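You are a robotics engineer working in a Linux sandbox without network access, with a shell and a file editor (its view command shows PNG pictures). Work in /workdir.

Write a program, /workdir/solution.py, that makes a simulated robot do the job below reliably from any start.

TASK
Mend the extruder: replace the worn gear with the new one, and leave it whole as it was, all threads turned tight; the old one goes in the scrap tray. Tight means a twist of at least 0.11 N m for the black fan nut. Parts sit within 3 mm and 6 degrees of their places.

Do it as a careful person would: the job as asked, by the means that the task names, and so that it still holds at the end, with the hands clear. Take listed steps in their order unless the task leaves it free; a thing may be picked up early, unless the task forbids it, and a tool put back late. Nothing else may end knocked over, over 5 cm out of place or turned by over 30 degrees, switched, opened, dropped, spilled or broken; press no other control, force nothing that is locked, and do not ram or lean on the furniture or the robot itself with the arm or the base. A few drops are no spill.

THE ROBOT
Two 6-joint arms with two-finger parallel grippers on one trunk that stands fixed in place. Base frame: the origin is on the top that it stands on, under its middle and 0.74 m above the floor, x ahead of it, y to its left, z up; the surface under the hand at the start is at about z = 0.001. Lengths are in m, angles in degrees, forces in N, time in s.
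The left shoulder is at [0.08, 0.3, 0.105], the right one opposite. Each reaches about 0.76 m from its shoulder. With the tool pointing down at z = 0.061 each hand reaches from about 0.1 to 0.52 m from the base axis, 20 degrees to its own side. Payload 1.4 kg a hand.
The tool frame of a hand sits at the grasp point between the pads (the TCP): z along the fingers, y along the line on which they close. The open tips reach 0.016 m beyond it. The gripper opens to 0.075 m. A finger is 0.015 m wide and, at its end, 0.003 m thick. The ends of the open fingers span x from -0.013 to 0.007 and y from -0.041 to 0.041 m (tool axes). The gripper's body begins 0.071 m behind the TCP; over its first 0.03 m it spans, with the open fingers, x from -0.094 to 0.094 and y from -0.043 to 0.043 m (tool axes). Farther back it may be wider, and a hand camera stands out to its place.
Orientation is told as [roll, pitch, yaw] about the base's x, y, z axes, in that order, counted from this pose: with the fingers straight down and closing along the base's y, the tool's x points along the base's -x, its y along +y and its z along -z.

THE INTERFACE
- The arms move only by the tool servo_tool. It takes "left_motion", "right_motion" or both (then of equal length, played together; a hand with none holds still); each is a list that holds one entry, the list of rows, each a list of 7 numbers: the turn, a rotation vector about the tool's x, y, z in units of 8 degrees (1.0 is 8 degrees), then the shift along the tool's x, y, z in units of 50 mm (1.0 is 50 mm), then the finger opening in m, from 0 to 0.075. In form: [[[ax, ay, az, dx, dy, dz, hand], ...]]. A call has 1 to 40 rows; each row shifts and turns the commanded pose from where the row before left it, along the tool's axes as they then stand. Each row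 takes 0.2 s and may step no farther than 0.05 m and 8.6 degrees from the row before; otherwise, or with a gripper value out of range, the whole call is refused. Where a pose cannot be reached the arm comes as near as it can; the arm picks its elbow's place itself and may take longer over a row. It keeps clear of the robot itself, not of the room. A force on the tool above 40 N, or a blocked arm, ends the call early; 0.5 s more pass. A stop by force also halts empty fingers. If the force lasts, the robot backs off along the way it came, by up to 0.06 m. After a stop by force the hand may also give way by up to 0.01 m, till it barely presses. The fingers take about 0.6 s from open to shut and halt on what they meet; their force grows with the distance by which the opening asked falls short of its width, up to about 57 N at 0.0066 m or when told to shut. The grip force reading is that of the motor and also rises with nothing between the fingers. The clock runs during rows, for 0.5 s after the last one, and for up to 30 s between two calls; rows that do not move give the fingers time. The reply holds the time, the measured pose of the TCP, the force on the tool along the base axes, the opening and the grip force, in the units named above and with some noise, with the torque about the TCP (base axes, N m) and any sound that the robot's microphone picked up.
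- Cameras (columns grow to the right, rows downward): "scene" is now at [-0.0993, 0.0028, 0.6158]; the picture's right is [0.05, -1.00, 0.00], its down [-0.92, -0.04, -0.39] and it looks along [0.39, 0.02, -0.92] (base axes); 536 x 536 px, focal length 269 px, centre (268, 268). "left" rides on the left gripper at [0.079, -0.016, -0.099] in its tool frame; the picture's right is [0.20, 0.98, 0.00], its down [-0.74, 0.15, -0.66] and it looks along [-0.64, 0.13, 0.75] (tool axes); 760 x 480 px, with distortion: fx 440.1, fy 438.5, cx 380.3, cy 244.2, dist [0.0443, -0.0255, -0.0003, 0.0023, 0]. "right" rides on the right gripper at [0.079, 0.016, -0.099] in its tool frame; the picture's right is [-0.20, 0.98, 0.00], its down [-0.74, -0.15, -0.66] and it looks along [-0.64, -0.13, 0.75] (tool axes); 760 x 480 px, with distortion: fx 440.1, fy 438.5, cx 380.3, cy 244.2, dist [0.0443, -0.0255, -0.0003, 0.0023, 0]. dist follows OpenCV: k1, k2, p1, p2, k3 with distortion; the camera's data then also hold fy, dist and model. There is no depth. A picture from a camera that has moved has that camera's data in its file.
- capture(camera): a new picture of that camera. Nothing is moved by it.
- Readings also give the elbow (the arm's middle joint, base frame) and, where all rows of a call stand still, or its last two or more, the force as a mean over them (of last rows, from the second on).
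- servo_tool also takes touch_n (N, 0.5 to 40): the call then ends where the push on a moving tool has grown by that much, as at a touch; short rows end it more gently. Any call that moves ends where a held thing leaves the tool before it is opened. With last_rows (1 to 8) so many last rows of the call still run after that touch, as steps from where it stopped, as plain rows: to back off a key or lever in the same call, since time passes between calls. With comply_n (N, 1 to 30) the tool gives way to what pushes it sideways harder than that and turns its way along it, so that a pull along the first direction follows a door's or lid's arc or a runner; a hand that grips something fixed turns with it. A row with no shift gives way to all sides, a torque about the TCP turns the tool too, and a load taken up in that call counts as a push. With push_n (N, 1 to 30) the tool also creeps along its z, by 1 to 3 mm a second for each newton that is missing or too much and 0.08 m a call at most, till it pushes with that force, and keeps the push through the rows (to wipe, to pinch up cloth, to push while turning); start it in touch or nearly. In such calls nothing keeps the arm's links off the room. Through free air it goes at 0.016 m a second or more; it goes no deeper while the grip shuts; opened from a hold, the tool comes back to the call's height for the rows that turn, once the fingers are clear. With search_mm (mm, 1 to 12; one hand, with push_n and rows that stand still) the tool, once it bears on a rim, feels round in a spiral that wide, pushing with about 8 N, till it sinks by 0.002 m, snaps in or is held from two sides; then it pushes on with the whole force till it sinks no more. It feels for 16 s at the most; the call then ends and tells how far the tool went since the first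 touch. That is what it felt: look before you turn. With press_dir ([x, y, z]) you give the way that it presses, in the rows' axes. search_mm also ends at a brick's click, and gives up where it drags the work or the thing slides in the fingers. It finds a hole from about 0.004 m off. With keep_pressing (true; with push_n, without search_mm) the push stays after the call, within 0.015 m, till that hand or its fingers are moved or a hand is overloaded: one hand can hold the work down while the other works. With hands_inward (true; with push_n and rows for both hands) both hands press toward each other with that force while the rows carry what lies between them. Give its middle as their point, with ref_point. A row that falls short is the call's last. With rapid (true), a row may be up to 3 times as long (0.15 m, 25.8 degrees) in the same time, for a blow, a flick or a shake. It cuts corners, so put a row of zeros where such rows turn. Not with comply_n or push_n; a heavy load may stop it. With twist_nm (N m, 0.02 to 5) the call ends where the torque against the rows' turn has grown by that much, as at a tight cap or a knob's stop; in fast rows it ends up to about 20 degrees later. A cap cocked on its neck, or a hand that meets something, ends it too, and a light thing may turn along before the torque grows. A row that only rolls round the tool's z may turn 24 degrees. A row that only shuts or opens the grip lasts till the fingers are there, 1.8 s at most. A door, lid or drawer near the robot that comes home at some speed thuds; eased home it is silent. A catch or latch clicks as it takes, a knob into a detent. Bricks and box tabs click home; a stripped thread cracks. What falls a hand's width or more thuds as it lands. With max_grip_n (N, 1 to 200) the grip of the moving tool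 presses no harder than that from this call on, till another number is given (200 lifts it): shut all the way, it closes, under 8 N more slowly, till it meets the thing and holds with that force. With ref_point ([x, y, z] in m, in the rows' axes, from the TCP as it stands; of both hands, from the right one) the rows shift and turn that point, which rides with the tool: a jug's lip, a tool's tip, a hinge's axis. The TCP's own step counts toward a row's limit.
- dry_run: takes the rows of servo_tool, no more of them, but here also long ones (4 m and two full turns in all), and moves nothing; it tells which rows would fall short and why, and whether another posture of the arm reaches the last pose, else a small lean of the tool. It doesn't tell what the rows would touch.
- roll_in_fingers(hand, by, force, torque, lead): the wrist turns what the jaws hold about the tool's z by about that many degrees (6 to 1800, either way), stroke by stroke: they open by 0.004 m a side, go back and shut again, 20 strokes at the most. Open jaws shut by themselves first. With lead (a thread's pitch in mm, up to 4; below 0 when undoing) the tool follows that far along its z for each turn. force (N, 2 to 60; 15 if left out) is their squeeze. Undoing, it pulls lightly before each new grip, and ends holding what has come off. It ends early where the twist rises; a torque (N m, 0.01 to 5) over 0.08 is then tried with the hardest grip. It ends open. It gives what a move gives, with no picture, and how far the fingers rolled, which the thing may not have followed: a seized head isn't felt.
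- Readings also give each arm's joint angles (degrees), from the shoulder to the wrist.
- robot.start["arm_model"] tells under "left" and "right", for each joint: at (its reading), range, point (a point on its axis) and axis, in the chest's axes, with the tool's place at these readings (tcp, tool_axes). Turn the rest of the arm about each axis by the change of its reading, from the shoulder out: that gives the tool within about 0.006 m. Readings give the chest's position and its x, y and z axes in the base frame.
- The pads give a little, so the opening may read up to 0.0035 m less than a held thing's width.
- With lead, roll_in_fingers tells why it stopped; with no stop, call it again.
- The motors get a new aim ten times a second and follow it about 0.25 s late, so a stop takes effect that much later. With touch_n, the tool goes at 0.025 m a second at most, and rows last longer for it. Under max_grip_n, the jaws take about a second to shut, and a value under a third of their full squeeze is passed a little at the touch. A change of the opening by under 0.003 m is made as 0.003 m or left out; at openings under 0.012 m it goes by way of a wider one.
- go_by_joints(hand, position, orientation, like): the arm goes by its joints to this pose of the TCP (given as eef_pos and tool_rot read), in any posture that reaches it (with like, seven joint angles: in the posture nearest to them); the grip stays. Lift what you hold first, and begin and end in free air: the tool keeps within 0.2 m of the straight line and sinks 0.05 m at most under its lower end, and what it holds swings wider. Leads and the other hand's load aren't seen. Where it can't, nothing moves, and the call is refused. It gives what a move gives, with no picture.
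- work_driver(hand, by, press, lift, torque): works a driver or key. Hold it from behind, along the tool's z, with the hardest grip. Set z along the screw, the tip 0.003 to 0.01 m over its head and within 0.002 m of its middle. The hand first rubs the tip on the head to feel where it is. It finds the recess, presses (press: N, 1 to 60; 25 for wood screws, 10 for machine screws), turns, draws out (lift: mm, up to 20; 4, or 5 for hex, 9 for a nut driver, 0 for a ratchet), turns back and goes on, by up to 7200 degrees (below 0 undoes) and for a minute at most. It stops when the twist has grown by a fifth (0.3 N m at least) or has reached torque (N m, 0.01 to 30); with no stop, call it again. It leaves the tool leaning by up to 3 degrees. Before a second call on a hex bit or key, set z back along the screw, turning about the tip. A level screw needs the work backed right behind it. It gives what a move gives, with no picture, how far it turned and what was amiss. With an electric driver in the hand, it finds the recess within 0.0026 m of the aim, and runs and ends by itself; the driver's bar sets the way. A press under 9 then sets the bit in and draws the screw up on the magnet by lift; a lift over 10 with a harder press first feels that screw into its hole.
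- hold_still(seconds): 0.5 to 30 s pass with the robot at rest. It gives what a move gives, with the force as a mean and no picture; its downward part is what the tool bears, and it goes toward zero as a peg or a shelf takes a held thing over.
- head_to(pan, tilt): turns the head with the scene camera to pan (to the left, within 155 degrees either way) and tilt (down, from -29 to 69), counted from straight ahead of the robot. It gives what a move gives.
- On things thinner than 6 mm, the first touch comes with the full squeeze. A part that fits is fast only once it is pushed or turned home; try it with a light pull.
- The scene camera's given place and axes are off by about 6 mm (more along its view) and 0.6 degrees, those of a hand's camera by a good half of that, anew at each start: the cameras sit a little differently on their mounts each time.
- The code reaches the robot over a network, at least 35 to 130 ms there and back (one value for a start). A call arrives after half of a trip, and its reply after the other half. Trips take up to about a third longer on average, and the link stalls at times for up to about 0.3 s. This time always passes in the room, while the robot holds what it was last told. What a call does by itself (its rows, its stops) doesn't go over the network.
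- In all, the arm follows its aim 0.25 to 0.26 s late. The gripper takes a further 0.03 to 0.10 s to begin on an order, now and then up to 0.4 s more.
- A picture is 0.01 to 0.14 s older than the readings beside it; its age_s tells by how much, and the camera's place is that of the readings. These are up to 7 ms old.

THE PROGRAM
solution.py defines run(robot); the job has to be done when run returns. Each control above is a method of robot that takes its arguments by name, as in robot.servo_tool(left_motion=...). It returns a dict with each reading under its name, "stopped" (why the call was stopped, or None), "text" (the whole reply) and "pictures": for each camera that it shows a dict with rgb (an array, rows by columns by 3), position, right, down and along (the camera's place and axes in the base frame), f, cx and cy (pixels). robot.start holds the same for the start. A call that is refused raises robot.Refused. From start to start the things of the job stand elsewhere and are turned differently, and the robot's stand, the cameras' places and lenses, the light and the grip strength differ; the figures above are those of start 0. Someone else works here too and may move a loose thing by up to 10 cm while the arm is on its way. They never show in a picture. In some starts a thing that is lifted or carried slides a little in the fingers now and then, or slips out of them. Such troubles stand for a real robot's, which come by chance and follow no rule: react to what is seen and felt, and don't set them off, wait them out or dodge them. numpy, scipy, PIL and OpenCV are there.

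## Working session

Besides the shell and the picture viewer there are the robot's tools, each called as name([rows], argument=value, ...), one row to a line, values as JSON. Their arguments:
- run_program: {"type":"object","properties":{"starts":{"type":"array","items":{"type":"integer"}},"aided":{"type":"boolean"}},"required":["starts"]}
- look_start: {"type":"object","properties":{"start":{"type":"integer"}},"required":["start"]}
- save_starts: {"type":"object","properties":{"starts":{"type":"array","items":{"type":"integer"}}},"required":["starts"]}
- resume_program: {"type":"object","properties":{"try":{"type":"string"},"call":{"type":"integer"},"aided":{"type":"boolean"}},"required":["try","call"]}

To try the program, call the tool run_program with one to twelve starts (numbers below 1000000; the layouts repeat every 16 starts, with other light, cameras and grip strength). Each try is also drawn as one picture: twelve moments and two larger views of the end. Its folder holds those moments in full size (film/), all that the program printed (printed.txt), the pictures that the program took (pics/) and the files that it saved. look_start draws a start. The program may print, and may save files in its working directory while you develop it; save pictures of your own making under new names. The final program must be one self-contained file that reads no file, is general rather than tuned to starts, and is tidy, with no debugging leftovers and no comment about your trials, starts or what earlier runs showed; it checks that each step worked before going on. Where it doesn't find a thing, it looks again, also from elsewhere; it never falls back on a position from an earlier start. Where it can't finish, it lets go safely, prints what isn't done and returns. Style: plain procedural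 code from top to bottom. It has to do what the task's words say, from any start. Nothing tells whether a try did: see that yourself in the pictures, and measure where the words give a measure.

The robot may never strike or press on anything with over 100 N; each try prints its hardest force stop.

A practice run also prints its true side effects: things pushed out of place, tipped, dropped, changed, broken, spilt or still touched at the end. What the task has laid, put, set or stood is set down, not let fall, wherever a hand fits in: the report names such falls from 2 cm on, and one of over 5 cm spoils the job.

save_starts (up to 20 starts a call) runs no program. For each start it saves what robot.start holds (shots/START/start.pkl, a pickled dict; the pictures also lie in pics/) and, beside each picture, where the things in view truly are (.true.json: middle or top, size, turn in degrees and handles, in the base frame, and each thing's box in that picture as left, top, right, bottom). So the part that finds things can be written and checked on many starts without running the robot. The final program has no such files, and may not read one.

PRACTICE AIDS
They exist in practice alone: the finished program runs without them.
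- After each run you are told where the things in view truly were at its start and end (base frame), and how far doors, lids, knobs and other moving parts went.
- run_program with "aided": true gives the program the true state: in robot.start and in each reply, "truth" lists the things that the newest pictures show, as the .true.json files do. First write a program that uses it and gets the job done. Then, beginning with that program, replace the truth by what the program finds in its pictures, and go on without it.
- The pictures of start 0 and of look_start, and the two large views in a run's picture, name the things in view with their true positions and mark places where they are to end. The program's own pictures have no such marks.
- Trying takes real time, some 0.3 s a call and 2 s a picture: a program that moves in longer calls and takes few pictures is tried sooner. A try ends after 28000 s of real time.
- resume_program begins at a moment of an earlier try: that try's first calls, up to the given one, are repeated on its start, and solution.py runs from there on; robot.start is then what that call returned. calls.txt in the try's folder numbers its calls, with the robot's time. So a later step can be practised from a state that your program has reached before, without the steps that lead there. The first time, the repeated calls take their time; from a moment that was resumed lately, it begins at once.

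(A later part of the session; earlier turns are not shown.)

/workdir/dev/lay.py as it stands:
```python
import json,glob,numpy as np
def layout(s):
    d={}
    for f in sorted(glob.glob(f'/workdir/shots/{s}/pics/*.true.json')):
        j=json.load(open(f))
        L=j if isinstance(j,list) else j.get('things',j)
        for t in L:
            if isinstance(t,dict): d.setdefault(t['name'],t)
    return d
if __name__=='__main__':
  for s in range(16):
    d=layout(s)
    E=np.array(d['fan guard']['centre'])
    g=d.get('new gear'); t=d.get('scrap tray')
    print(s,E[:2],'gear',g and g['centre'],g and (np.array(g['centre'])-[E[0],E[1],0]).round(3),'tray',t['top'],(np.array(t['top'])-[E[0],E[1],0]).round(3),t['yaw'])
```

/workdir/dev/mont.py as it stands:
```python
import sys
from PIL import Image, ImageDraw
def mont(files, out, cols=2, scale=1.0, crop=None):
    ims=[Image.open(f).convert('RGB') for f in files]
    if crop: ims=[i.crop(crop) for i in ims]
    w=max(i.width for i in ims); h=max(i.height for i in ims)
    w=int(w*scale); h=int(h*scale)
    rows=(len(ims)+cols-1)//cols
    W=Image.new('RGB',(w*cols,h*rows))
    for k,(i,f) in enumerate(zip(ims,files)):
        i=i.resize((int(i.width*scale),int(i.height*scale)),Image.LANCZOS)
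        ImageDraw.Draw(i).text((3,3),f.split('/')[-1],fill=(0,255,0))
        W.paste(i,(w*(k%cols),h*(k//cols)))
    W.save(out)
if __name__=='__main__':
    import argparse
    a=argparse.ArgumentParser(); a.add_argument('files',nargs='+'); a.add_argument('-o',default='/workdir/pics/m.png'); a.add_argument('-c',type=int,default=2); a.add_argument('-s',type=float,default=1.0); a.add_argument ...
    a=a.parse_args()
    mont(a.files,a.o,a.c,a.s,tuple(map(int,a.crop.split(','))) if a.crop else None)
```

```bash
cd /workdir/dev; cat p5.py
```

```text
# ---------------------------------------------------------------- the lie of the land

def spread_arms(arms):
    """Swing both hands up and outward, where they hide nothing and are in nobody's way."""
    for arm in arms:
        here = where(arm)
        out = turned(shifted(here, UP * 0.05), UP * np.sign(arm.points[0, 1]) * 50 * DEG, arm.points[0])
        if play(arm, leg(arm, here, eased(arm, out), False)):
            raise Trouble("an arm was stopped while it swung aside")


def find_extruder(view):
    """The pose of the wooden board that carries a yellow fan guard."""
    for P, _ in matches(view, board_edges(), np.array([0.3, 0, 0]), 0.36, np.arange(-45, 46, 5), 2 * MM, 8):
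        guard = from_above(view, apply(P, UP * 0.113), 0.016, 2 * MM)[0].mean((0, 1))
        move, share = fit(view, moved(P, board_edges()), P, (4, 4, 0, 0, 0, 4), 0, (3, 2, 2))
        note('board', P[:3, 3], yaw_of(move @ P), share, guard)
        if share > 0.35 and guard[1] > 1.2 * guard[2] and guard[1] > 0.7 * guard[0]:
            return move @ P
    return None


def find_tray(view, centre, reach, step):
    """The pose of the tray: a patch of its size that is much redder than what lies around it."""
    picture, valid, places = from_above(view, centre * (1, 1, 0) + UP * TRAY[2] / 2, reach, step)
    red = valid * np.clip(4 * np.log((picture[..., 0] + 5) / (picture[..., 1] + 5)) - 1.8, -1, 1)
    span = np.arange(-int(0.09 / step), int(0.09 / step) + 1) * step
    grid = np.stack(np.meshgrid(span, span, [0.0], indexing="ij"), -1)[:, :, 0]
    best, most = None, 0.35
    for yaw in range(0, 180, 4):
        outside = (np.abs(apply(upright((0, 0, 0), -yaw), grid)[..., :2]) - TRAY[:2]).max(2)
        inside = np.clip(0.5 - outside / 0.016, 0, 1)
        score = cv2.filter2D(red, -1, inside / inside.sum())
        if score.max() > most:
            best, most = upright(places.reshape(-1, 3)[score.argmax()] * (1, 1, 0), yaw), score.max()
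    if best is not None: note('tray', best[:3, 3] / MM, yaw_of(best), most)
    return best


def bare_places(view):
    """Places on the table around the extruder, each with its distance from the nearest edge of anything."""
    picture, valid, places = from_above(view, job.extruder[:3, 3], 0.33, 2.5 * MM)
    shade = np.log(picture + 20)
    edges = np.hypot(np.gradient(shade, axis=0), np.gradient(shade, axis=1)).max(2) > 0.035
    bare = cv2.distanceTransform((valid & ~edges).astype(np.uint8), cv2.DIST_L2, 5) * 2.5 * MM
    return np.dstack([places + UP * FLOOR, bare])[8:-8:4, 8:-8:4].reshape(-1, 4)


def survey():
    """Find the extruder, the tray and the bare parts of the table with the head's camera."""
    for pan, tilt in ((0, 55), (-15, 48), (15, 60), (0, 42)):
        job.reply = job.robot.head_to(pan=pan, tilt=tilt)
        view = capture("scene")
        job.extruder = find_extruder(view)
        if job.extruder is not None:
            job.parts = make_parts()
            job.tray = find_tray(view, job.extruder[:3, 3], 0.36, 2 * MM)
            if job.tray is not None:
                job.bare = bare_places(view)
                return
    raise Trouble("the extruder or the scrap tray is nowhere to be seen")


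# ---------------------------------------------------------------- the arm's errors

def finger_edges(opening):
    edges = []
    for sign in (1, -1):
        front, back, end = ((np.array(points) + (0, opening / 2, 0)) * (1, sign, 1) for points in
                            (FINGER_FRONT, FINGER_BACK, [[5.3 * MM, 0.5 * MM, TIP], [5.3 * MM, 2 * MM, TIP]]))
        edges += [line(front[k], front[k + 1], n) for k, n in enumerate((14, 20))]
        edges += [line(back[k], back[k + 1], n) for k, n in enumerate((3, 8, 20))] + [line(*end, 3)]
    return np.vstack(edges)


def find_mount(arm):
    """Measure where the camera sits on the hand, from the outline of the open fingers against the leaflet."""
    most = 0
    for turn, lean in ((0.4, 25), (1, 30), (0.7, 38), (0, 32)):
        travel(arm, overlook(arm, 0.165, -turn * bearing_of(arm, job.extruder[:3, 3]), lean))
        job.reply = job.robot.hold_still(seconds=0.5)
        view = capture(arm.side)
        arm.told_mount = inv(read_pose(arm)) @ view.pose
        for depth in (0, -5 * MM, 5 * MM):
            view.pose = arm.told_mount @ pose(UP * depth)
            move, share = fit(view, finger_edges(width(arm)), view.pose, (4, 4, 4, 0.3, 0.3, 0.3), 36, (12, 9, 6, 4, 3, 2, 2))
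            if share > most:
                most, arm.mount = share, inv(move) @ view.pose
        note('mount', most, (arm.mount - arm.told_mount)[:3, 3] / MM, turn_of(arm.mount @ inv(arm.told_mount)) / DEG)
        if most > 0.75:
            return
    if most < 0.55:
        raise Trouble("the hand's camera does not show the fingers")


def sight(arm, without=None, rough=False):
    """Measure the hand's true pose against the extruder; returns the picture, or None if it does not fit."""
    view = look(arm)
    free, believed = view.free.copy(), view.pose
    if arm.held:
        mask_out(view, corners_of(arm.held, view.tool @ arm.hold), 6)
    pivot = job.extruder @ pose(UP * max([0.07] + [part.seat[2, 3] for part in seated()]))
    if rough:
        guard = job.parts[-3]
        top = job.extruder @ guard.seat
        P = matches(view, guard.face, top[:3, 3], 0.06, yaw_of(top) + np.arange(-12, 13, 3), 0.6 * MM, 1)[0][0]
        view.pose = top @ inv(P) @ view.pose
        view.pose = inv(fit(view, in_view(view, moved(top, guard.face)), pivot, (5, 5, 6, 3, 3, 3), 6)[0]) @ view.pose
    edges = extruder_edges(view, without)
    move, share = fit(view, edges, pivot, (1.5, 1.5, 1.5, 1, 1, 1) if rough else (1.5, 1.5, 1.5, 0.4, 0.4, 0.4),
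                      0 if rough else 9, (9, 6, 4, 3, 2, 2) if rough else (6, 4, 3, 2, 2))
    draw(view, moved(move, edges), 'sight')
    view.pose, view.free = inv(move) @ view.pose, free
    note('sight', share, (tip_of(view.pose @ inv(arm.mount)) - tip_of(view.tool)) / MM, turn_of(view.pose @ inv(believed)) / DEG)
    view.tool = view.pose @ inv(arm.mount)
    if share < 0.5:
        return None
    learn(arm, view.read, view.tool)
    return view


def calibrate(arm):
    """Learn the arm's errors from pictures of the extruder, taken from several sides."""
    find_mount(arm)
    stations = [(0.15, 0, 15, (-0.01, 0)), (0.145, 60, 10, (0, 0)), (0.145, -60, 10, (0, 0)),
                (0.142, 0, 0, (-0.03, 0)), (0.142, 0, 20, (0.01, 0)), (0.15, 30, 15, (0, 0)), (0.15, -30, 15, (0, 0))]
    for height, *station in stations:
        travel(arm, overlook(arm, height if arm.sightings else 0.155, *station))
        sight(arm, rough=len(arm.sightings) < 3)
        if len(arm.sightings) == 5:
            note('errors', arm.errors[:9] / DEG, arm.errors[9:15] / MM, arm.errors[15] / DEG)
            return
    if len(arm.sightings) < 3:
        raise Trouble("the hand's camera does not show the extruder")


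# ---------------------------------------------------------------- finding parts

def on_level(part, P, view, level):
    """Where a part that is seen at P truly is if it stands on that level."""
    return along_sight(view, P, UP * part.height, UP * (level + part.height), (1e6, 1e-3, 1))


def spot(part, view, centre, reach):
    """The pose of a part that stands on the level of centre, within reach of it, or None."""
    others = [other.pose[:3, 3] for other in job.parts if other is not part and other.place in ("table", "tray")]
    yaws = [0] if part.round else np.arange(0, part.period, 7.5)
    best, most = None, 0.64
    for P, _ in matches(view, part.face, centre, reach, yaws, 0.8 * MM, 6 if reach > 0.05 else 2):
        edges = in_view(view, part_edges(part, P, view))
        move, share = fit(view, edges, P, (2, 2, 3, 0.3, 0.3, 0 if part.round else 4), 0, (4, 3, 2, 2))
        P = on_level(part, move @ P, view, centre[2])
        taken = sum(np.linalg.norm((P[:3, 3] - other)[:2]) < 0.008 for other in 2 * others + job.letdowns) > 1
        if share > 0.5: note('   spot', part.name, rel(P), yaw_of(P), share, taken, looks_like(part, P, view), ring_colour(view, P @ pose(UP * part.height), 5.4 * MM))
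        if share > most and not taken and looks_like(part, P, view):
            yaw = yaw_of(part.pose)
            best, most = upright(P[:3, 3], yaw + (0 if part.round else wrapped(yaw_of(P) - yaw, part.period))), share
    if best is not None: draw(view, part_edges(part, best, view), 'far' if reach > 0.05 else 'spot')
    return best


def spot_threaded(part, view):
    """The pose of a part that is on its studs or on the shaft, at whatever height, or None."""
    seat = job.extruder @ part.seat
    if not part.round:
        seat = seat @ upright((0, 0, 0), yaw_of(inv(seat) @ part.pose) - wrapped(yaw_of(inv(seat) @ part.pose), part.period))
    best, most = None, 0.6
    for rise in np.arange(0, part.mouth - seat[2, 3] + MM, 1.5 * MM):
        P = shifted(seat, UP * rise)
        edges = in_view(view, part_edges(part, P, view), part)
        move, share = fit(view, edges, P, (0.3, 0.3, 1, 2, 2, 0 if part.round else 1), 0, (3, 2, 2))
        if share > most:
            best, most = along_sight(view, move @ P, UP * part.height, apply(P, UP * part.height), (0.5, 1e6, 1.5)), share
        elif best is not None and most > 0.75 and rise > 4 * MM:
            break
    if best is not None: draw(view, part_edges(part, best, view), 'thr'); note('   threaded', part.name, rel(best), tilt_of(best), most)
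    return best


def check_extruder(arm, part):
    """Look for a part on the extruder, from the present pose and then from others; says whether it is there."""
    for turn in (None, 0, 45, -45):
        if turn is not None:
            travel(arm, overlook(arm, 0.14, turn, 8))
        view = sight(arm, part)
        P = view and spot_threaded(part, view)
        truth(part)
        if P is not None:
            home = P[2, 3] - part.seat[2, 3] < 2.2 * MM and tilt_of(P) < 4.5
            part.place, part.pose = "seat" if home else "threaded", P
            return True
    part.place = "lost"
    return False


def viewpoint(arm, point, turn=0):
    """A high pose from which the camera sees a point of the table clear of the fingers, or None."""
    aim = (-0.022, 0, 0.168) if arm.held else (-0.07, 0, 0.15)

    def options():
        for lean in (0, 12, 24, 36, 48):
            for yaw in bearing_of(arm, point) + turn + np.array([0, 30, -30, 60, -60, 90, -90]):
                T = hand_pose(point, yaw, lean)
                yield shifted(T, point - apply(T, aim))

    def merit(T):
        eye, fits = (T @ arm.mount)[:3, 3], gaps(apply(T, hand_points(arm, OPEN))).min() / 0.02
        blocked = hidden(apply(inv(job.extruder), [point]), apply(inv(job.extruder), eye), extruder_solids(), -0.01)[0]
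        return 0 if blocked or fits <= 0 else min(fits, slack(arm, T) / 4)

    return first_good(options(), merit)


def search_places(near):
    """Points of the table to look at, the nearest first."""
    grid = apply(job.extruder, [(x, y, FLOOR) for x in (-0.19, -0.08, 0.03, 0.13) for y in np.arange(-0.325, 0.33, 0.13)])
    return [near * (1, 1, 0) + UP * FLOOR] + sorted(grid, key=lambda point: np.linalg.norm(point - near))


def search(arm, part):
    """Find a part that is not where it was thought to be."""
    grip(arm, OPEN)
    near = part.pose[:3, 3]
    if np.linalg.norm((near - job.extruder[:3, 3])[:2]) < 0.04 and check_extruder(arm, part):
        return
    for turn in (0, 50):
        for point in search_places(near):
            T = viewpoint(arm, point, turn)
            if T is None:
                continue
            travel(arm, T)
            view = look(arm)
            P = spot(part, view, point, 0.13)
            truth(part)
            if P is not None:
                raised = on_level(part, P, view, BOARD[2])
                part.place, part.pose = "table", raised if over_board(raised) else P
                return
    raise Trouble(f"the {part.name} is nowhere to be seen")


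def check_hold(arm, view):
    """Measure how the held part sits in the fingers, where it can only have slid or swung."""
    part, most = arm.held, 0
    hinge, start = view.tool @ pose((0, 0, TIP - part.bite / 2)), view.tool @ arm.hold
    for sink, swing in ((0, 0), (3, 0), (0, 12), (0, -12), (3, 12), (3, -12), (6, 0), (0, 25), (0, -25), (-3, 0)):
        P = hinge @ pose(UP * sink * MM, (0, swing * DEG, 0)) @ inv(hinge) @ start
        move, share = fit(view, part_edges(part, P, view), hinge, (1.5, 0.5, 2, 0.1, 4, 0.1 if part.round else 1), 0, (5, 3, 2, 2))
        if share > most:
            most, seen = share, move @ P
        if most > 0.72:
            break
    if most < 0.45:
        raise Mishap(f"the {part.name} cannot be made out in the fingers")
    swing = turn_of(inv(hinge) @ seen @ inv(start) @ hinge)[1]
    note('   swing', swing / DEG)
    if abs(swing) < (4 if part.round else 2) * DEG:
        seen = turned(seen, -swing * hinge[:3, 1], apply(seen, UP * part.height))
        seen = fit(view, part_edges(part, seen, view), hinge, (1.5, 0.5, 2, 0, 0, 0), 0, (2, 2))[0] @ seen
    top, expected = UP * part.height, apply(start, UP * part.height)
    kept = along_sight(view, seen, top, expected, (0.7, 0.4, 3))
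    slid = np.linalg.norm(apply(kept, top) - expected) > 1.3 * MM
    note('   by size', (apply(seen, top) - expected) / MM, 'slid' if slid else '')
    seen = along_sight(view, seen, top, expected, (0.7, 3, 2)) if slid else kept
    note('hold', part.name, most, (seen - start)[:3, 3] / MM, turn_of(seen @ inv(start)) / DEG, 'at', rel(seen), 'tilt', tilt_of(seen)); truth(part)
    draw(view, part_edges(part, seen, view), 'hold')
    arm.hold = inv(view.tool) @ seen
```

```bash
cd /workdir/dev; cat p6.py
```

```text
# ---------------------------------------------------------------- taking hold

def grasp_pose(part, P, yaw, lean):
    """The hand's pose for holding a part at P; yaw counts from the part's own x."""
    middle = part.height - part.bite / 2 + 0.006 * np.sin(lean * DEG)
    return P @ hand_pose(UP * middle, yaw, lean) @ pose(UP * part.bite / 2)


def seat_merit(arm, part, yaw, lean):
    """How well the arm reaches a part's seat and the top of the studs with this grasp."""
    seat = job.extruder @ part.seat
    turns = (0, STROKE / 2, STROKE) if part.kind == "nut" else (0,)
    return min(reach_of(arm, grasp_pose(part, seat, yaw - turn, lean), part.clear - seat[2, 3]) for turn in turns)


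def plan_grasps(arm):
    """Choose each part's grasp: plates by their sides, gears and bearing along the gap between the posts."""
    for part in job.parts:
        ahead = bearing_of(arm, job.extruder[:3, 3]) - yaw_of(job.extruder) + STROKE / 2
        yaws = {"nut": (ahead, ahead - 20, ahead + 20), "gear": (-55, 125), "bearing": (-50, 130)}.get(part.kind, (0,))
        part.grasp = first_good([(yaw, lean) for lean in LEANS for yaw in yaws], lambda grasp: seat_merit(arm, part, *grasp))
        note('grasp', part.name, part.grasp)
        if part.grasp is None:
            raise Trouble(f"the seat of the {part.name} is out of reach")


def plan_pick(arm, part):
    """A grasp for a part on the table, if possible one that will also do at its seat."""
    yaw, ahead = part.grasp[0], bearing_of(arm, part.pose[:3, 3])
    stances = [upright(part.pose[:3, 3], ahead + turn - yaw) for turn in TURNS] if part.round else [part.pose]
    direct = [(P, yaw, lean) for lean in sorted(LEANS, key=lambda lean: abs(lean - part.grasp[1]))
              if seat_merit(arm, part, yaw, lean) > 0.5 for P in stances]
    other = [(P, yaw + turn, lean) for lean in (*LEANS, 32, 40) for P in stances
             for turn in ((0,) if part.round else (0, 90, -90, 180))]
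    for options in (direct, other):
        best = first_good(options, lambda option: room(arm, grasp_pose(part, *option), 0.035, part))
        if best is not None:
            part.pose = best[0]
            return best[1:]
    raise Trouble(f"the fingers cannot get at the {part.name}")


def check_table(arm, part):
    """Look at a part from close above, correct its pose, and see whether it stands in the tray."""
    view = look(arm)
    P = spot(part, view, part.pose[:3, 3], 0.04)
    truth(part)
    if P is None:
        job.letdowns.append(part.pose[:3, 3])
        part.place = "lost"
        raise Mishap(f"the {part.name} is not where it was")
    red, green, _ = ring_colour(view, P, 1.4 * part.half + 0.006)
    inside = (np.abs((inv(job.tray) @ P)[:2, 3]) < TRAY[:2]).all()
    part.place, part.pose = "tray" if inside and red > 1.4 * green else "table", P


def close_in(arm, part, grasp, deeper=0.0):
    """Lower the open fingers round a part, or deeper than its grasp; returns the height that is left."""
    target = grasp_pose(part, part.pose, *grasp)
    above = shifted(target, UP * (part.bite + 0.005))
    slide(arm, above)
    settle(arm, above, 0.8 * MM, 2)
    return lower(arm, shifted(target, UP * -deeper))


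def take_hold(arm, part, force=GRIP):
    grip(arm, 0.0, force)
    if abs(width(arm) - 2 * part.half + MM) > 3 * MM:
        grip(arm, part.opening)
        raise Mishap(f"the fingers missed the {part.name}")


def carry(arm, part):
    """From now on the part rides in the fingers, which have centred it."""
    arm.held, arm.hold, part.place = part, inv(where(arm)) @ part.pose, "hand"
    arm.hold[1, 3] = 0


def release(arm, place):
    part, arm.held = arm.held, None
    part.place, part.pose = place, where(arm) @ arm.hold
    grip(arm, part.opening)


def over_seat(part, foot):
    """A part's pose straight above its seat."""
    return job.extruder @ pose(UP * (foot - part.seat[2, 3])) @ part.seat


def draw_out(arm, part, foot):
    """Lift the hand straight up from a part's height, and on to where it is clear of the studs."""
    here = where(arm)
    stopped = slide(arm, shifted(here, UP * (part.clear - foot)), 0.005)
    return stopped or part.clear < HOVER and slide(arm, eased(arm, shifted(here, UP * (HOVER - foot))), 0.008)


def reach_in(arm, part, grasp):
    """Put the open fingers round a part that is on the extruder."""
    grip(arm, part.opening)
    above = eased(arm, grasp_pose(part, over_seat(part, HOVER), *grasp))
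    travel(arm, above)
    if not check_extruder(arm, part):
        raise Mishap(f"the {part.name} is not on the extruder")
    if not settle(arm, above, 0.004, 0):
        travel(arm, above)
    settle(arm, above, MM)
    if part.clear < HOVER:
        slide(arm, grasp_pose(part, over_seat(part, part.clear), *grasp), 0.008)
        sight(arm, part)
    part.pose = over_seat(part, part.seat[2, 3] if part.place == "seat" else part.pose[2, 3])
    left = close_in(arm, part, grasp)
    if left > 0.7 * part.bite:
        raise Mishap(f"the fingers did not get round the {part.name}")
    settle(arm, shifted(grasp_pose(part, part.pose, *grasp), UP * max(left, 0) * (part.kind == "gear")), tries=2)
    state(arm, 'round ' + part.name)


def pick_from_table(arm, part):
    grip(arm, part.opening + 0.004)
    for _ in range(3):
        grasp, believed = plan_pick(arm, part), part.pose[:3, 3]
        travel(arm, shifted(grasp_pose(part, part.pose, *grasp), UP * 0.035))
        check_table(arm, part)
        if np.linalg.norm(part.pose[:3, 3] - believed) < 0.008:
            break
    close_in(arm, part, grasp, part.height - part.bite + 0.009)
    level = apply(where(arm), np.r_[FINGER_FRONT, FINGER_BACK] + UP * 0.5 * MM)[:, 2].min()
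    note('level', level / MM, 'believed', part.pose[2, 3] / MM)
    if level > part.pose[2, 3] + 0.009:
        raise Mishap(f"the fingers did not get round the {part.name}")
    part.pose[2, 3] = level
    check_table(arm, part)
    target = grasp_pose(part, part.pose, *grasp)
    slide(arm, target)
    settle(arm, target, 0.8 * MM, 2)
    state(arm, 'round ' + part.name)
    take_hold(arm, part)
    carry(arm, part)
    slide(arm, shifted(where(arm), UP * 0.012))
    check_hold(arm, look(arm))


def pick_from_extruder(arm, part):
    if part.kind == "nut":
        unscrew(arm, part)
    else:
        reach_in(arm, part, part.grasp)
        take_hold(arm, part)
    carry(arm, part)
    if draw_out(arm, part, part.pose[2, 3]):
        raise Mishap(f"the {part.name} does not come off")
    check_hold(arm, look(arm))


# ---------------------------------------------------------------- the nuts

def stroke(arm, part, start, end, lift=0.0, **options):
    """Turn the hand round a nut from one yaw to another; returns why it was stopped."""
    shares = np.linspace(0, 1, int(abs(end - start) / (20 if options.get("rapid") else 8)) + 2)
    poses = [grasp_pose(part, shifted(part.pose, UP * lift * s), start + s * (end - start), part.grasp[1]) for s in shares]
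    path = [read_of(arm, T) for T in poses]
    if options.get("rapid"):
        path.insert(0, read_pose(arm))
    return play(arm, path + path[-1:] * 3, **options)


def swing_back(arm, part, to, turns):
    """Let go of a nut that has made so many turns, and go back for a new grip."""
    grip(arm, part.opening)
    part.pose[2, 3] = max(part.pose[2, 3] + turns * PITCH, part.seat[2, 3])
    stroke(arm, part, to + wrapped(facing(where(arm)) - yaw_of(part.pose) - to), to, rapid=True)
    settle(arm, grasp_pose(part, part.pose, to, part.grasp[1]), 1.2 * MM, 2)


def unscrew(arm, part):
    """Undo a nut stroke by stroke under a light pull, until it follows the pull."""
    end, lean = part.grasp
    reach_in(arm, part, (end - STROKE, lean))
    part.tight = False
    for k in range(45):
        take_hold(arm, part)
        hold, level = inv(where(arm)) @ part.pose, tip_of(where(arm))[2]
        stroke(arm, part, end - STROKE, end, 3 * MM)
        state(arm, f'undo {k} rise %.1f' % ((tip_of(where(arm))[2] - level) / MM))
        if tip_of(where(arm))[2] - level > 2 * MM and not slide(arm, shifted(where(arm), UP * 4 * MM), touch_n=4):
            if tip_of(where(arm))[2] - level > 5 * MM:
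                part.pose = where(arm) @ hold
                return
        swing_back(arm, part, end - STROKE, STROKE / 360)
    raise Mishap("a nut does not come off")


def tighten(arm, part, friction):
    """Turn a nut on in small steps with the hardest grip; says whether its twist has reached TIGHT."""
    take_hold(arm, part, 200)
    twists = [0.0]
    for yaw in part.grasp[0] - np.arange(0, STROKE, 7.5):
        stroke(arm, part, yaw, yaw - 7.5)
        twists.append(reading(arm, "moment")[2] - friction)
        if np.mean(twists[-2:]) >= TIGHT:
            break
    note('twists', np.array(twists), 'friction', friction)
    return np.mean(twists[-2:]) >= TIGHT


def screw_on(arm, part):
    """Run a nut down its stud, and tighten it."""
    start, free_twists = part.grasp[0], []
    reach_in(arm, part, part.grasp)
    for k in range(45):
        take_hold(arm, part)
        stopped = stroke(arm, part, start, start - STROKE, -1.5 * MM, twist_nm=0.08)
        twist, friction = reading(arm, "moment")[2], np.median(free_twists + [0.02])
        state(arm, f'do {k}')
        swing_back(arm, part, start, -STROKE / 360)
        if not stopped and twist < friction + 0.1:
            free_twists.append(twist)
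        elif tighten(arm, part, friction):
            grip(arm, part.opening)
            slide(arm, shifted(where(arm), UP * 0.018))
            part.tight = check_extruder(arm, part) and part.place == "seat"
            return
        else:
            swing_back(arm, part, start, -STROKE / 360)
    raise Mishap("a nut does not get tight")


# ---------------------------------------------------------------- putting down

def set_down(arm, P):
    """Lower the held part to pose P until it stands, let go, and see that it is there."""
    part = arm.held
    travel(arm, shifted(P @ inv(arm.hold), UP * 0.022))
    check_hold(arm, look(arm))
    target = P @ inv(arm.hold)
    slide(arm, shifted(target, UP * 0.01))
    if lower(arm, shifted(target, UP * -0.012)) > 0.02:
        job.letdowns.append(P[:3, 3])
        raise Mishap(f"something is in the way of the {part.name}")
    release(arm, "table")
    part.pose = upright([*part.pose[:2, 3], corners_of(part, part.pose)[:, 2].min()], yaw_of(part.pose))
    slide(arm, shifted(where(arm), UP * 0.035))
    check_table(arm, part)


def park(arm):
    """Stand the held part on a bare place of the table, from which it can be taken to its seat again."""
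    part = arm.held
    size = part.half * (1 if part.round else 1.4)
    places = job.bare[(job.bare[:, 3] > size + 0.008) & (gaps(job.bare[:, :3]) > size + 0.018), :3]
    for point in job.letdowns:
        places = places[np.linalg.norm(places - point, axis=1) > size + 0.02]
    from_work, from_arm = (np.linalg.norm((places - point)[:, :2], axis=1) for point in (job.extruder[:3, 3], arm.points[0]))
    places = places[np.argsort(np.abs(from_work - 0.13) + 0.7 * np.abs(from_arm - 0.3))]
    held_yaw = facing(inv(arm.hold))

    def merit(P):
        fits = room(arm, P @ inv(arm.hold), 0.04, part)
        return min(fits, room(arm, grasp_pose(part, P, *part.grasp), 0.04, part)) if fits > 0 else fits

    arm.held = None
    P = first_good((upright(point, bearing_of(arm, point) + turn - held_yaw) for point in places[:120] for turn in TURNS[:7]), merit)
    arm.held = part
    if P is None:
        raise Trouble(f"there is no room to put the {part.name} down")
    note('park at', rel(P), yaw_of(P))
    set_down(arm, P)


def look_at_tray(arm):
    """See where the tray stands now."""
    points = search_places(job.tray[:3, 3])
    for _ in range(30):
        point = points.pop(0) if points else job.tray[:3, 3]
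        T = viewpoint(arm, point)
        if T is not None:
            travel(arm, T)
            view = look(arm)
            mask_out(view, corners_of(arm.held, view.tool @ arm.hold), 6)
            tray = find_tray(view, point, 0.2, 2 * MM)
            if tray is not None:
                job.tray = tray
                if np.linalg.norm(tray[:3, 3] - point) < 0.03:
                    return
                points.insert(0, tray[:3, 3])
    raise Trouble("the scrap tray is nowhere to be seen")


def scrap(arm):
    """Stand the held part in the tray; it may go in aslant where the arm needs to lean."""
    look_at_tray(arm)
    part, held_yaw = arm.held, facing(inv(arm.hold))

    def options():
        for lean in (0, 6, 12, 18, 24, 30):
            for along in (0, 0.02, -0.02):
                point = apply(job.tray, (along, 0, TRAY_FLOOR))
                for yaw in bearing_of(arm, point) + np.array(TURNS):
                    axis = apply(upright((0, 0, 0), yaw), (0, -1, 0))
                    yield turned(upright(point + UP * part.half * np.sin(lean * DEG), yaw - held_yaw), axis * lean * DEG, point)

    P = first_good(options(), lambda P: room(arm, shifted(P @ inv(arm.hold), UP * 0.007), 0.03, part))
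    if P is None:
        raise Trouble("the scrap tray is out of reach")
    note('scrap at', rel(P), tilt_of(P))
    set_down(arm, P)


def suits_seat(arm):
    """Whether the held part can be fitted as it lies in the fingers."""
    part, T = arm.held, job.extruder @ arm.held.seat @ inv(arm.hold)
    turned_by = wrapped(facing(inv(arm.hold)) - part.grasp[0])
    return abs(turned_by) < 20 and reach_of(arm, T, part.clear - part.seat[2, 3]) > 0.25


def foot_of(arm):
    return (where(arm) @ arm.hold)[2, 3]


def feel_round(arm, until):
    """Rub the held part round in growing circles under a light push, till its foot sinks below a height."""
    centre = read_pose(arm)
    down = (-where(arm)[2, :3]).tolist()
    for radius in np.array([1, 1.7, 2.4, 3.1]) * MM:
        ring = arc((0, 0, 0), radius, 10)[:, :3]
        play(arm, [centre] + [shifted(centre, d) for d in (*ring, ring[0])] + [centre], push_n=4, press_dir=down)
        state(arm, 'circle foot %.1f' % (foot_of(arm) / MM))
        if foot_of(arm) < until:
            play(arm, [centre, shifted(centre, (read_pose(arm) - centre)[:3, 3] * (1, 1, 0))])
            return True
    return False


def feel_builtin(arm, until):
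    play(arm, [np.eye(4)] * 3, push_n=5, search_mm=6, press_dir=(-where(arm)[2, :3]).tolist())
    state(arm, 'searched foot %.1f' % (foot_of(arm) / MM))
    return foot_of(arm) < until


def measure_hold(arm):
    view = sight(arm)
    if view is None:
        raise Mishap("the extruder cannot be made out")
    check_hold(arm, view)


def thread_on(arm):
    """Slip the held part over its studs or the shaft, lower it as far as it goes, and let go."""
    part = arm.held
    caught = part.mouth - 0.004

    def at(foot):
        return over_seat(part, foot) @ inv(arm.hold)

    travel(arm, eased(arm, at(HOVER)))
    measure_hold(arm)
    if part.clear < HOVER:
        settle(arm, eased(arm, at(HOVER)), MM)
        slide(arm, at(part.clear), 0.008)
        slide(arm, at(part.mouth + 0.006))
        measure_hold(arm)
    for feel in (feel_round, feel_builtin, feel_round):
        settle(arm, at(part.mouth + 0.003), 0.5 * MM)
        state(arm, 'at mouth')
        lower(arm, at(part.mouth - 0.007))
        if foot_of(arm) < caught or feel(arm, caught):
            break
        slide(arm, at(part.mouth + 0.006))
        measure_hold(arm)
    else:
        raise Mishap(f"the {part.name} does not slip on")
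    if part.kind != "nut":
        for _ in range(2):
            lower(arm, shifted(where(arm), UP * (part.seat[2, 3] - 0.003 - foot_of(arm))))
            if foot_of(arm) < part.seat[2, 3] + 0.004 or feel_round(arm, part.seat[2, 3] + 0.004):
                break
    note('let go at', foot_of(arm) / MM)
    release(arm, "threaded")
    draw_out(arm, part, part.pose[2, 3])
    if not check_extruder(arm, part):
        raise Mishap(f"the {part.name} is not on the extruder")


# ---------------------------------------------------------------- the job

def back_off(arm):
    """After a mishap, draw the hand straight up; what does not come along is let go."""
    for _ in range(2):
        if not arm.held and width(arm) < OPEN - 0.01:
            grip(arm, max(arm.opening, width(arm) + 0.006))
        here = where(arm)
        over = np.linalg.norm((tip_of(here) - job.extruder[:3, 3])[:2]) < 0.05
        rise = max(HOVER + 0.012 - tip_of(here)[2], 0.003) if over else 0.03
        try:
            if not slide(arm, eased(arm, shifted(here, UP * rise)), touch_n=10):
                return
            if arm.held and over:
                release(arm, "lost")
        except Mishap as mishap:
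            print(mishap)


def bring(arm, part, goal):
    """Bring a part to the table, the tray or its seat, from wherever it is."""
    for attempt in range(12):
        try:
            if part.place == "lost":
                search(arm, part)
            on_extruder = part.place in ("seat", "threaded")
            if goal == "seat" and part.kind == "nut" and on_extruder and not part.tight:
                screw_on(arm, part)
            elif part.place != goal:
                if not arm.held:
                    (pick_from_extruder if on_extruder else pick_from_table)(arm, part)
                if goal == "seat" and attempt % 4 != 3 and suits_seat(arm):
                    thread_on(arm)
                else:
                    (scrap if goal == "tray" else park)(arm)
            if part.place == goal and (goal != "seat" or part.kind != "nut" or part.tight):
                note('DONE', part.name, goal); checkpoint()
                return
        except Mishap as mishap:
            print(f"{mishap}; trying again")
            note('MISHAP', str(mishap))
            back_off(arm)
    raise Trouble(f"the {part.name} could not be brought to the {goal}")


def leave(arm):
    """Put down what the hand holds, and take it clear of the work."""
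    try:
        if arm.held:
            back_off(arm)
        if arm.held:
            park(arm)
        back_off(arm)
        travel(arm, arm.aside)
    except (Mishap, Trouble, job.robot.Refused) as problem:
        print(f"the hand is not clear: {problem}")


def run(robot):
    job.robot, job.reply, job.letdowns = robot, robot.start, []
    job.robot = Counting(robot)
    arm, to_do = None, [("extruder", "view")]
    try:
        left, right = make_arm("left"), make_arm("right")
        spread_arms((left, right))
        survey()
        arm = left if job.extruder[1, 3] > -0.007 else right
        job.arm = arm
        arm.aside = where(arm)
        new, worn, *stack = job.parts
        to_do = [(new, "table")] + [(part, "table") for part in stack[::-1]] + [(worn, "tray"), (new, "seat")]
        to_do += [(part, "seat") for part in stack]
        calibrate(arm)
        plan_grasps(arm)
        while to_do:
            bring(arm, *to_do[0])
            to_do.pop(0)
        print("The extruder is mended.")
    except (Mishap, Trouble, robot.Refused) as problem:
        print(f"Stopped: {problem}. Not done:", ", ".join(f"{getattr(part, 'name', part)} to {goal}" for part, goal in to_do))
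    if arm is not None:
        leave(arm)
```

```bash
cd /workdir/dev; cat dbg.py off.py mk.py; cat fake.py | head -120; ls; ls ../runs/012_start27 | head -50
```

```text
# ---- development helpers
import pickle, base64, os, time
np.set_printoptions(precision=2, suppress=True, linewidth=200)
import sys
LOGFILE = sys.stdout if os.path.exists('/workdir/dev/p1.py') and os.getcwd() == '/workdir/dev' else open('log.txt', 'w')
DBG = SimpleNamespace(n=0, calls=0, truth=[], pics=0)
def note(*a):
    print(f"[{DBG.calls} {job.reply.get('time_s'):.0f}]", *[(round(float(x), 3) if isinstance(x, (float, np.floating)) else x) for x in a], flush=True, file=LOGFILE)
def overlay(view, edges, z=2, colour=(0, 255, 0)):
    im = cv2.resize(view.rgb, None, fx=z, fy=z, interpolation=cv2.INTER_CUBIC)
    uv = pixels(view, edges[:, :3])
    for u, ok in zip(uv * z + (z - 1) / 2, unmasked(view, uv)):
        cv2.circle(im, (int(round(u[0])), int(round(u[1]))), 1, colour if ok else (255, 0, 255), -1)
    return im
def draw(view, edges, tag=''):
    DBG.n += 1
    im = overlay(view, edges)
    if view.rgb.shape[1] > 700 and tag not in ('far',): im = im[:640, 440:1080]
    cv2.imwrite(f"fit_{DBG.calls:04d}_{DBG.n:03d}_{tag}.jpg", im[:, :, ::-1])
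def rel(T):
    return (T[:3, 3] - job.extruder[:3, 3]) / MM
def state(arm, tag=''):
    T = where(arm); r = job.reply
    note(tag, 'tip', (tip_of(T) - job.extruder[:3, 3]) / MM, 'yaw %.1f' % facing(T), 'F', reading(arm, 'ft_force'), 'Mz', reading(arm, 'moment')[2], 'g', r[arm.side + '_grip_width'], r[arm.side + '_finger_force'], (r['stopped'] or '').replace('the force on the tool changed by as much as was asked', 'touch').split('; the c')[0][:90])
class Counting:
    def __init__(s, robot): s.r = robot; s.start = robot.start; s.Refused = robot.Refused
    def __getattr__(s, k):
        f = getattr(s.r, k)
        def g(**kw):
            DBG.calls += 1
            r = f(**kw)
            if r.get('truth') is not None and k == 'capture': DBG.truth = r['truth']
            if k != 'capture':
                extra = [l for l in r['text'].split('\n') if l.strip() and not l.startswith(('left_', 'right_', 'chest', 'head', 'time_s', 'left joints', 'right joints')) and 'changed by as much' not in l]
                extra = [l for l in extra if 'the force on the tool changed' not in l]
                if extra: note('   >>', ' | '.join(extra)[:300])
            return r
        return g
def true_extruder():
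    x, y = job.extruder[:2, 3]
    return np.array([round((x - .005) / .05) * .05 + .005, round((y - .0175) / .05) * .05 + .0175, 0])
def truth(part):
    for t in DBG.truth:
        if 'centre' in t and part.name.split()[-1] in t['name'].split()[-1:] and (part.kind != 'gear' or part.name == t['name']):
            note('     truth', t['name'], (np.array(t['centre']) - UP * part.height / 2 - true_extruder()) / MM, t['yaw'], t['tilt'])
def checkpoint():
    d = {k: v for k, v in vars(job).items() if k not in ('robot',)}
    d['reply'] = {k: v for k, v in job.reply.items() if k != 'pictures'}
    pickle.dump(d, open(f"state_{DBG.calls}.pkl", "wb")); note('checkpoint', DBG.calls)
# offline helpers: from off import *
import sys, json, pickle, glob, os
for _k in range(1, 8):
    if os.path.exists(f'/workdir/dev/p{_k}.py'): exec(compile(open(f'/workdir/dev/p{_k}.py').read(), f'p{_k}.py', 'exec'))
exec(open('/workdir/dev/dbg.py').read())
def state_of(run, call):
    vars(job).update(pickle.load(open(f'/workdir/runs/{run}/state_{call}.pkl', 'rb'))); return job.arm
def pic(run, call):
    calls = [int(l.split()[0]) for l in open(f'/workdir/runs/{run}/calls.txt') if 'capture' in l]
    files = sorted((f for f in glob.glob(f'/workdir/runs/{run}/pics/*.png') if not os.path.basename(f).startswith('000_')), key=lambda f: int(os.path.basename(f).split('_')[0]))
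    return files[calls.index(call)]
def raw(run, n, cam='left'):
    f = pic(run, n)[:-4]
    p = json.load(open(f + '.json')); p['rgb'] = cv2.imread(f + '.png')[:, :, ::-1].copy(); return p
def load(run, n, arm, opening=0.05):
    job.robot = SimpleNamespace(capture=lambda camera: {'pictures': {camera: raw(run, n, camera)}})
    job.reply[arm.side + '_grip_width'] = opening
    return look(arm)
def sheet(ims, cols, name='m'):
    while len(ims) % cols: ims.append(ims[0] * 0)
    cv2.imwrite(f'/workdir/pics/{name}.png', np.vstack([np.hstack(ims[i:i + cols]) for i in range(0, len(ims), cols)])[:, :, ::-1])
def zoom(view, edges, half=70, z=3):
    im = overlay(view, edges, z); c = (pixels(view, edges[:, :3].mean(0)) * z).astype(int); h = half * z
    im = cv2.copyMakeBorder(im, h, h, h, h, cv2.BORDER_CONSTANT); c = np.clip(c, 0, (im.shape[1] - 2 * h, im.shape[0] - 2 * h))
    return im[c[1]:c[1] + 2 * h, c[0]:c[0] + 2 * h].copy()
#!/usr/bin/env python3
"""mk.py dev [extra.py] [run call]  |  mk.py final"""
import sys, re, base64, os
a = sys.argv[1:]
parts = [open(f'/workdir/dev/p{k}.py').read().rstrip('\n') for k in range(1, 7)]
src = '\n\n\n'.join(parts) + '\n'
if a[0] == 'final':
    out = []
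    for l in src.split('\n'):
        if re.match(r'\s*(if [^:]*: )?(note|draw|state|truth|checkpoint)\(', l) or 'Counting(' in l or l.strip() == 'job.arm = arm':
            continue
        out.append(l)
    src = '\n'.join(out)
    assert not re.search(r'\b(note|draw|state|truth|checkpoint)\(', src), re.search(r'.*\b(note|draw|state|truth|checkpoint)\(.*', src).group(0)
else:
    src += '\n\n' + open('/workdir/dev/dbg.py').read()
    rest = a[1:]
    if rest and rest[-1].isdigit():
        call, run = rest.pop(), rest.pop()
        src += f"\nRESUME_CALL={call}\nRESUME_STATE={base64.b64encode(open(f'/workdir/runs/{run}/state_{call}.pkl','rb').read())!r}\n"
    for e in rest:
        src += '\n\n' + open(f'/workdir/dev/{e}.py').read()
compile(src, 'solution.py', 'exec')
open('/workdir/solution.py', 'w').write(src)
print(len(src.split('\n')), 'lines')
# kinematic stand-in: checks the planner and the program's flow on all layouts, with true places instead of vision
import sys, json, pickle, os, time
for _k in range(1, 7): exec(compile(open(f'/workdir/dev/p{_k}.py').read(), f'p{_k}.py', 'exec'))
exec(open('/workdir/dev/dbg.py').read())
from lay import layout
draw = truth = checkpoint = state = lambda *a: None
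class Fake:
    class Refused(Exception): pass
    def __init__(s, n):
        s.start = pickle.load(open(f'/workdir/shots/{n}/start.pkl', 'rb')); s.r = dict(s.start); s.t = 0; s.calls = 0; s.pics = 0
        job.robot = s; job.reply = s.start
        s.arms = {k: make_arm(k) for k in ('left', 'right')}; s.T = {k: read_pose(a) for k, a in s.arms.items()}
        s.minslack = 99; s.ming = 9; s.turn = 0
    def rep(s):
        s.calls += 1; r = dict(s.r, stopped=None, text='', time_s=s.t)
        for k, T in s.T.items():
            r[k + '_eef_pos'] = T[:3, 3]; r[k + '_tool_rot'] = Rotation.from_matrix((T @ pose(rotvec=(0, -np.pi, 0)))[:3, :3]).as_euler('xyz', degrees=True)
        return r
    def servo_tool(s, left_motion=None, right_motion=None, rapid=False, **o):
        k = 'left' if left_motion else 'right'; rows = (left_motion or right_motion)[0]
        for r in rows:
            r = np.array(r); lim = 3 if rapid else 1
            if np.linalg.norm(r[:3]) * 8 > 8.6 * lim or np.linalg.norm(r[3:6]) > lim or not 0 <= r[6] <= .075: raise s.Refused(f'row {r}')
            s.T[k] = s.T[k] @ pose(r[3:6] * .05, r[:3] * 8 * DEG)
            sl = slack(s.arms[k], s.T[k])
            if sl < 0 and s.calls != getattr(s,'lc',0): s.lc = s.calls; import traceback; note('LIMIT', sl, tip_of(s.T[k]), facing(s.T[k]), joints(s.arms[k], s.T[k]) / DEG, [f.name for f in traceback.extract_stack()[4:-3]])
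            s.minslack = min(s.minslack, sl)
        w = rows[-1][6]
        if w == 0: w = 2 * CUR[0].half - MM
        s.r[k + '_grip_width'] = w; s.t += .2 * len(rows) + .65 + (.6 if 'max_grip_n' in o else 0)
        return s.rep()
    def hold_still(s, seconds): s.t += seconds; return s.rep()
CUR = [None]
_bring = bring
def bring(arm, part, goal):
    CUR[0] = part; t = job.robot.r.t; _bring(arm, part, goal); LOG.append(f'{part.name}>{goal} {job.robot.r.t - t:.0f}')
def survey():
    v = prepare(job.robot.start['pictures']['scene']); E = D['fan guard']['centre']
    job.extruder = find_extruder(v); off = np.r_[E[:2], 0] - job.extruder[:3, 3]; job.bare = bare_places(v); job.bare[:, :3] += off
    job.extruder = pose((E[0], E[1], 0)); job.parts = make_parts(); T = D['scrap tray']; job.tray = upright((*T['top'][:2], 0), T['yaw'])
def find_mount(arm):
    arm.mount = pose((.079, 0, -.099))
    for turn, lean in ((0.4, 25),): travel(arm, overlook(arm, 0.165, -turn * bearing_of(arm, job.extruder[:3, 3]), lean))
def look(arm): job.robot.r.pics += 1; return SimpleNamespace(tool=where(arm), pose=where(arm) @ arm.mount)
def sight(arm, without=None, rough=False):
    if len(arm.sightings) < 5: arm.sightings.append(0)
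    return look(arm)
def mask_out(*a): pass
def find_tray(*a): return job.tray
def check_hold(arm, view): pass
def spot(part, view, centre, reach):
    if part.name == 'new gear' and part.place == 'lost':
        return pose(G) if np.abs(G - centre).max() < .1 else None
    return part.pose
def spot_threaded(part, view):
    P = job.extruder @ part.seat
    return shifted(P, UP * .004) if part.kind == 'nut' and part.pose[2, 3] > .115 else P
def unscrew(arm, part):
    end, lean = part.grasp; reach_in(arm, part, (end - STROKE, lean)); take_hold(arm, part); stroke(arm, part, end - STROKE, end); swing_back(arm, part, end - STROKE, 1); take_hold(arm, part); stroke(arm, part, end - STROKE, end)
    part.pose = part.pose @ upright((0, 0, 0), 0)
def screw_on(arm, part):
    reach_in(arm, part, part.grasp); part.tight = True; part.place = 'seat'; slide(arm, shifted(where(arm), UP * .018))
_lower = lower
def ring_colour(*a): return np.array([200, 50, 50])
def lower(arm, target):
    if not arm.held and tip_of(target)[2] < 0: target = shifted(target, UP * (FLOOR + .0015 - tip_of(target)[2]))
    if arm.held:
        z = (target @ arm.hold)[2, 3]; floor = arm.held.seat[2, 3] if np.linalg.norm(rel(target @ arm.hold)[:2]) < 30 else FLOOR
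        target = shifted(target, UP * max(0, floor - z))
    return _lower(arm, target)
_note = note
def note(*a):
    if a[0] in ('LIMIT', 'MISHAP') or len(sys.argv) > 2: _note(*a)
    if a[0] == 'park at': PARK.append(tuple(a[1][:2].round().astype(int).tolist()))
    if a[0] == 'grasp': GR.append(a[2] and (round(a[2][0]), a[2][1]))
    if a[0] == 'scrap at': GR.append(('tray', round(a[2])))
for n in eval(sys.argv[1]):
    D = layout(n); LOG = []; PARK = []; GR = []; DBG.calls = 0
    E = np.array(D['fan guard']['centre'])
    G = np.r_[(D['new gear']['centre'][:2] if 'new gear' in D else E[:2] + {2: (.085, -.025), 4: (-.07, -.025)}[n]), FLOOR]
    f = Fake(n); t = time.time(); run(f)
    print(n, job.arm.side, 'sim %.0fs cpu %.0fs calls %d pics %d slack %.1f' % (f.t, time.time() - t, f.calls, f.pics, f.minslack), GR, PARK, sep='\n   ')
    if len(sys.argv) > 2: print(LOG)
ba1.py
ba7.pkl
build.py
core.py
dbg.py
e1.py
e10.py
e2.py
e3.py
e4.py
e5.py
e6.py
e7.py
e8.py
e9.py
ed.py
fake.py
fing.pkl
fing.py
fing2.py
fing3.py
fing4.py
kfit.py
kfit2.py
kin.py
lay.py
lib0.py
mk.py
mont.py
off.py
p1.py
p2.py
p3.py
p4.py
p5.py
p6.py
t1.py
t2.py
t3.py
t4.py
t5.py
t6.py
t7.py
t8.py
t9.py
vis0.py
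calls.txt
film
film.png
fit_0009_001_sight.jpg
fit_0011_002_sight.jpg
fit_0013_003_sight.jpg
fit_0015_004_sight.jpg
fit_0017_005_sight.jpg
fit_0020_006_far.jpg
fit_0023_007_sight.jpg
fit_0023_008_thr.jpg
fit_0123_009_hold.jpg
fit_0125_010_hold.jpg
fit_0131_011_spot.jpg
fit_0134_012_sight.jpg
fit_0134_013_thr.jpg
fit_0233_014_hold.jpg
fit_0235_015_hold.jpg
fit_0241_016_spot.jpg
fit_0244_017_sight.jpg
fit_0246_018_sight.jpg
fit_0248_019_sight.jpg
fit_0250_020_sight.jpg
fit_0250_021_thr.jpg
fit_0258_022_hold.jpg
fit_0260_023_hold.jpg
fit_0266_024_spot.jpg
fit_0269_025_sight.jpg
fit_0271_026_sight.jpg
fit_0271_027_thr.jpg
fit_0282_028_hold.jpg
fit_0284_029_hold.jpg
fit_0290_030_spot.jpg
fit_0293_031_sight.jpg
fit_0293_032_thr.jpg
fit_0301_033_hold.jpg
fit_0303_034_hold.jpg
fit_0314_035_far.jpg
fit_0317_036_sight.jpg
fit_0317_037_thr.jpg
fit_0326_038_hold.jpg
fit_0328_039_hold.jpg
fit_0334_040_spot.jpg
fit_0337_041_sight.jpg
fit_0337_042_thr.jpg
fit_0341_043_sight.jpg
fit_0350_044_hold.jpg
fit_0353_045_sight.jpg
fit_0353_046_hold.jpg
fit_0362_047_sight.jpg
```

```bash
cd /workdir; grep -E "sight|errors|mount|threaded|DONE|MISHAP" runs/012_start27/printed.txt | head -50; ls runs/012_start27/*.pkl; python3 dev/mont.py runs/012_start27/fit_0017_005_sight.jpg runs/012_start27/fit_0134_012_sight.jpg runs/012_start27/fit_0244_017_sight.jpg runs/012_start27/fit_0246_018_sight.jpg -c 2 -s 1
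```

```text
[7 17] mount 0.934 [ 0.53 -2.7   2.46] [-0.15 -0.11 -0.05]
[9 19] sight 0.682 [-3.74 -5.08 -0.69] [-0.22  0.31  4.03]
[11 22] sight 0.762 [ 1.02 -1.07 -0.21] [-0.23 -0.2   0.02]
[13 28] sight 0.822 [1.37 1.4  0.65] [ 0.8  -0.17  0.35]
[15 32] sight 0.712 [ 0.91 -0.11 -0.12] [-0.24  0.16  0.08]
[17 34] sight 0.7 [-1.35 -0.5   0.47] [-0.05  0.19 -0.55]
[17 34] errors [ 0.27 -0.12  0.18 -0.05  0.83  4.64  0.47  0.02  0.53] [ 0.05 -4.58 -0.91  1.29  0.17 -0.87] -0.239
[20 38] DONE new gear table
[23 42] sight 0.816 [-0.84 -0.78 -0.54] [ 0.23 -0.3   0.14]
[23 42]    threaded near nut [-15.91  16.05 113.07] 0.525 0.809
[131 258] DONE near nut table
[134 263] sight 0.872 [ 0.9   0.73 -0.62] [-0.02  0.05  0.31]
[134 263]    threaded far nut [ 15.95 -15.97 112.88] 0.518 0.824
[241 478] DONE far nut table
[244 485] sight 0.601 [-3.82  1.52  0.21] [-0.34 -0.95 -0.05]
[246 488] sight 0.575 [-0.99 -0.51  1.22] [ 0.09 -0.85  0.12]
[248 491] sight 0.704 [-1.66 -0.81 -0.49] [-0.27 -0.69 -0.48]
[250 496] sight 0.673 [ 4.05 -0.39 -1.69] [-0.05  0.01  0.69]
[250 496]    threaded fan guard [  0.21   0.03 106.67] 1.684 0.981
[266 520] DONE fan guard table
[269 524] sight 0.594 [-2.02  0.87  1.8 ] [-0.08  0.08 -0.23]
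[271 528] sight 0.571 [ 4.42 -0.23  0.32] [0.32 2.   0.12]
[271 528]    threaded fan [ 0.12 -0.   97.38] 0.456 0.887
[290 556] DONE fan table
[293 562] sight 0.669 [0.88 0.3  0.05] [-0.28  0.68 -0.38]
[293 562]    threaded heat sink [-0.27  0.03 87.05] 1.034 0.983
[309 584] MISHAP the heat sink is not where it was
[314 590] DONE heat sink table
[317 594] sight 0.868 [ 0.4  -0.19  0.63] [-0.12  0.38 -0.1 ]
[317 594]    threaded cover [ 0.03  0.02 79.67] 1.114 0.965
[334 618] DONE cover table
[337 623] sight 0.856 [-1.84 -0.98 -1.54] [ 0.56 -0.61  0.21]
[337 623]    threaded bearing [-0.07 -0.05 68.54] 0.746 0.931
[341 627] sight 0.751 [ 0.79  1.12 -0.3 ] [-0.08  0.1   0.18]
[353 641] sight 0.74 [-0.61 -0.38  0.29] [ 0.28  0.27 -0.19]
[362 667] sight 0.722 [0.97 0.99 0.07] [-0.09  0.15  0.22]
[375 688] sight 0.72 [-0.37 -0.19 -0.49] [ 0.1   0.07 -0.06]
[384 714] sight 0.73 [0.83 0.68 0.5 ] [-0.01 -0.13  0.15]
[396 734] sight 0.771 [-2.29 -1.27 -0.48] [-0.17 -0.43 -0.29]
[406 761] sight 0.726 [1.07 0.32 0.4 ] [0.06 0.19 0.05]
[418 781] sight 0.741 [-0.44 -0.77 -0.48] [ 0.09  0.21 -0.13]
[436 819] DONE bearing table
[439 823] sight 0.84 [-0.25 -0.8  -0.25] [-0.01 -0.07 -0.08]
[439 823]    threaded worn gear [ 0.12 -0.18 55.96] 0.616 0.849
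[441 825] sight 0.822 [0.26 0.35 0.82] [ 0.09 -0.28  0.08]
[462 854] DONE worn gear tray
[477 875] sight 0.782 [-0.04 -0.65 -0.24] [ 0.08  0.21 -0.1 ]
[481 880] sight 0.679 [ 2.77 -1.19 -2.23] [-0.05  0.28 -0.01]
[495 900] sight 0.911 [-1.74  0.1   1.21] [ 0.04 -0.28 -0.08]
[495 900]    threaded new gear [ 0.07  0.34 55.85] 1.392 0.84
runs/012_start27/state_131.pkl
runs/012_start27/state_20.pkl
runs/012_start27/state_241.pkl
runs/012_start27/state_266.pkl
runs/012_start27/state_290.pkl
runs/012_start27/state_314.pkl
runs/012_start27/state_334.pkl
runs/012_start27/state_436.pkl
runs/012_start27/state_462.pkl
runs/012_start27/state_495.pkl
runs/012_start27/state_530.pkl
runs/012_start27/state_559.pkl
```

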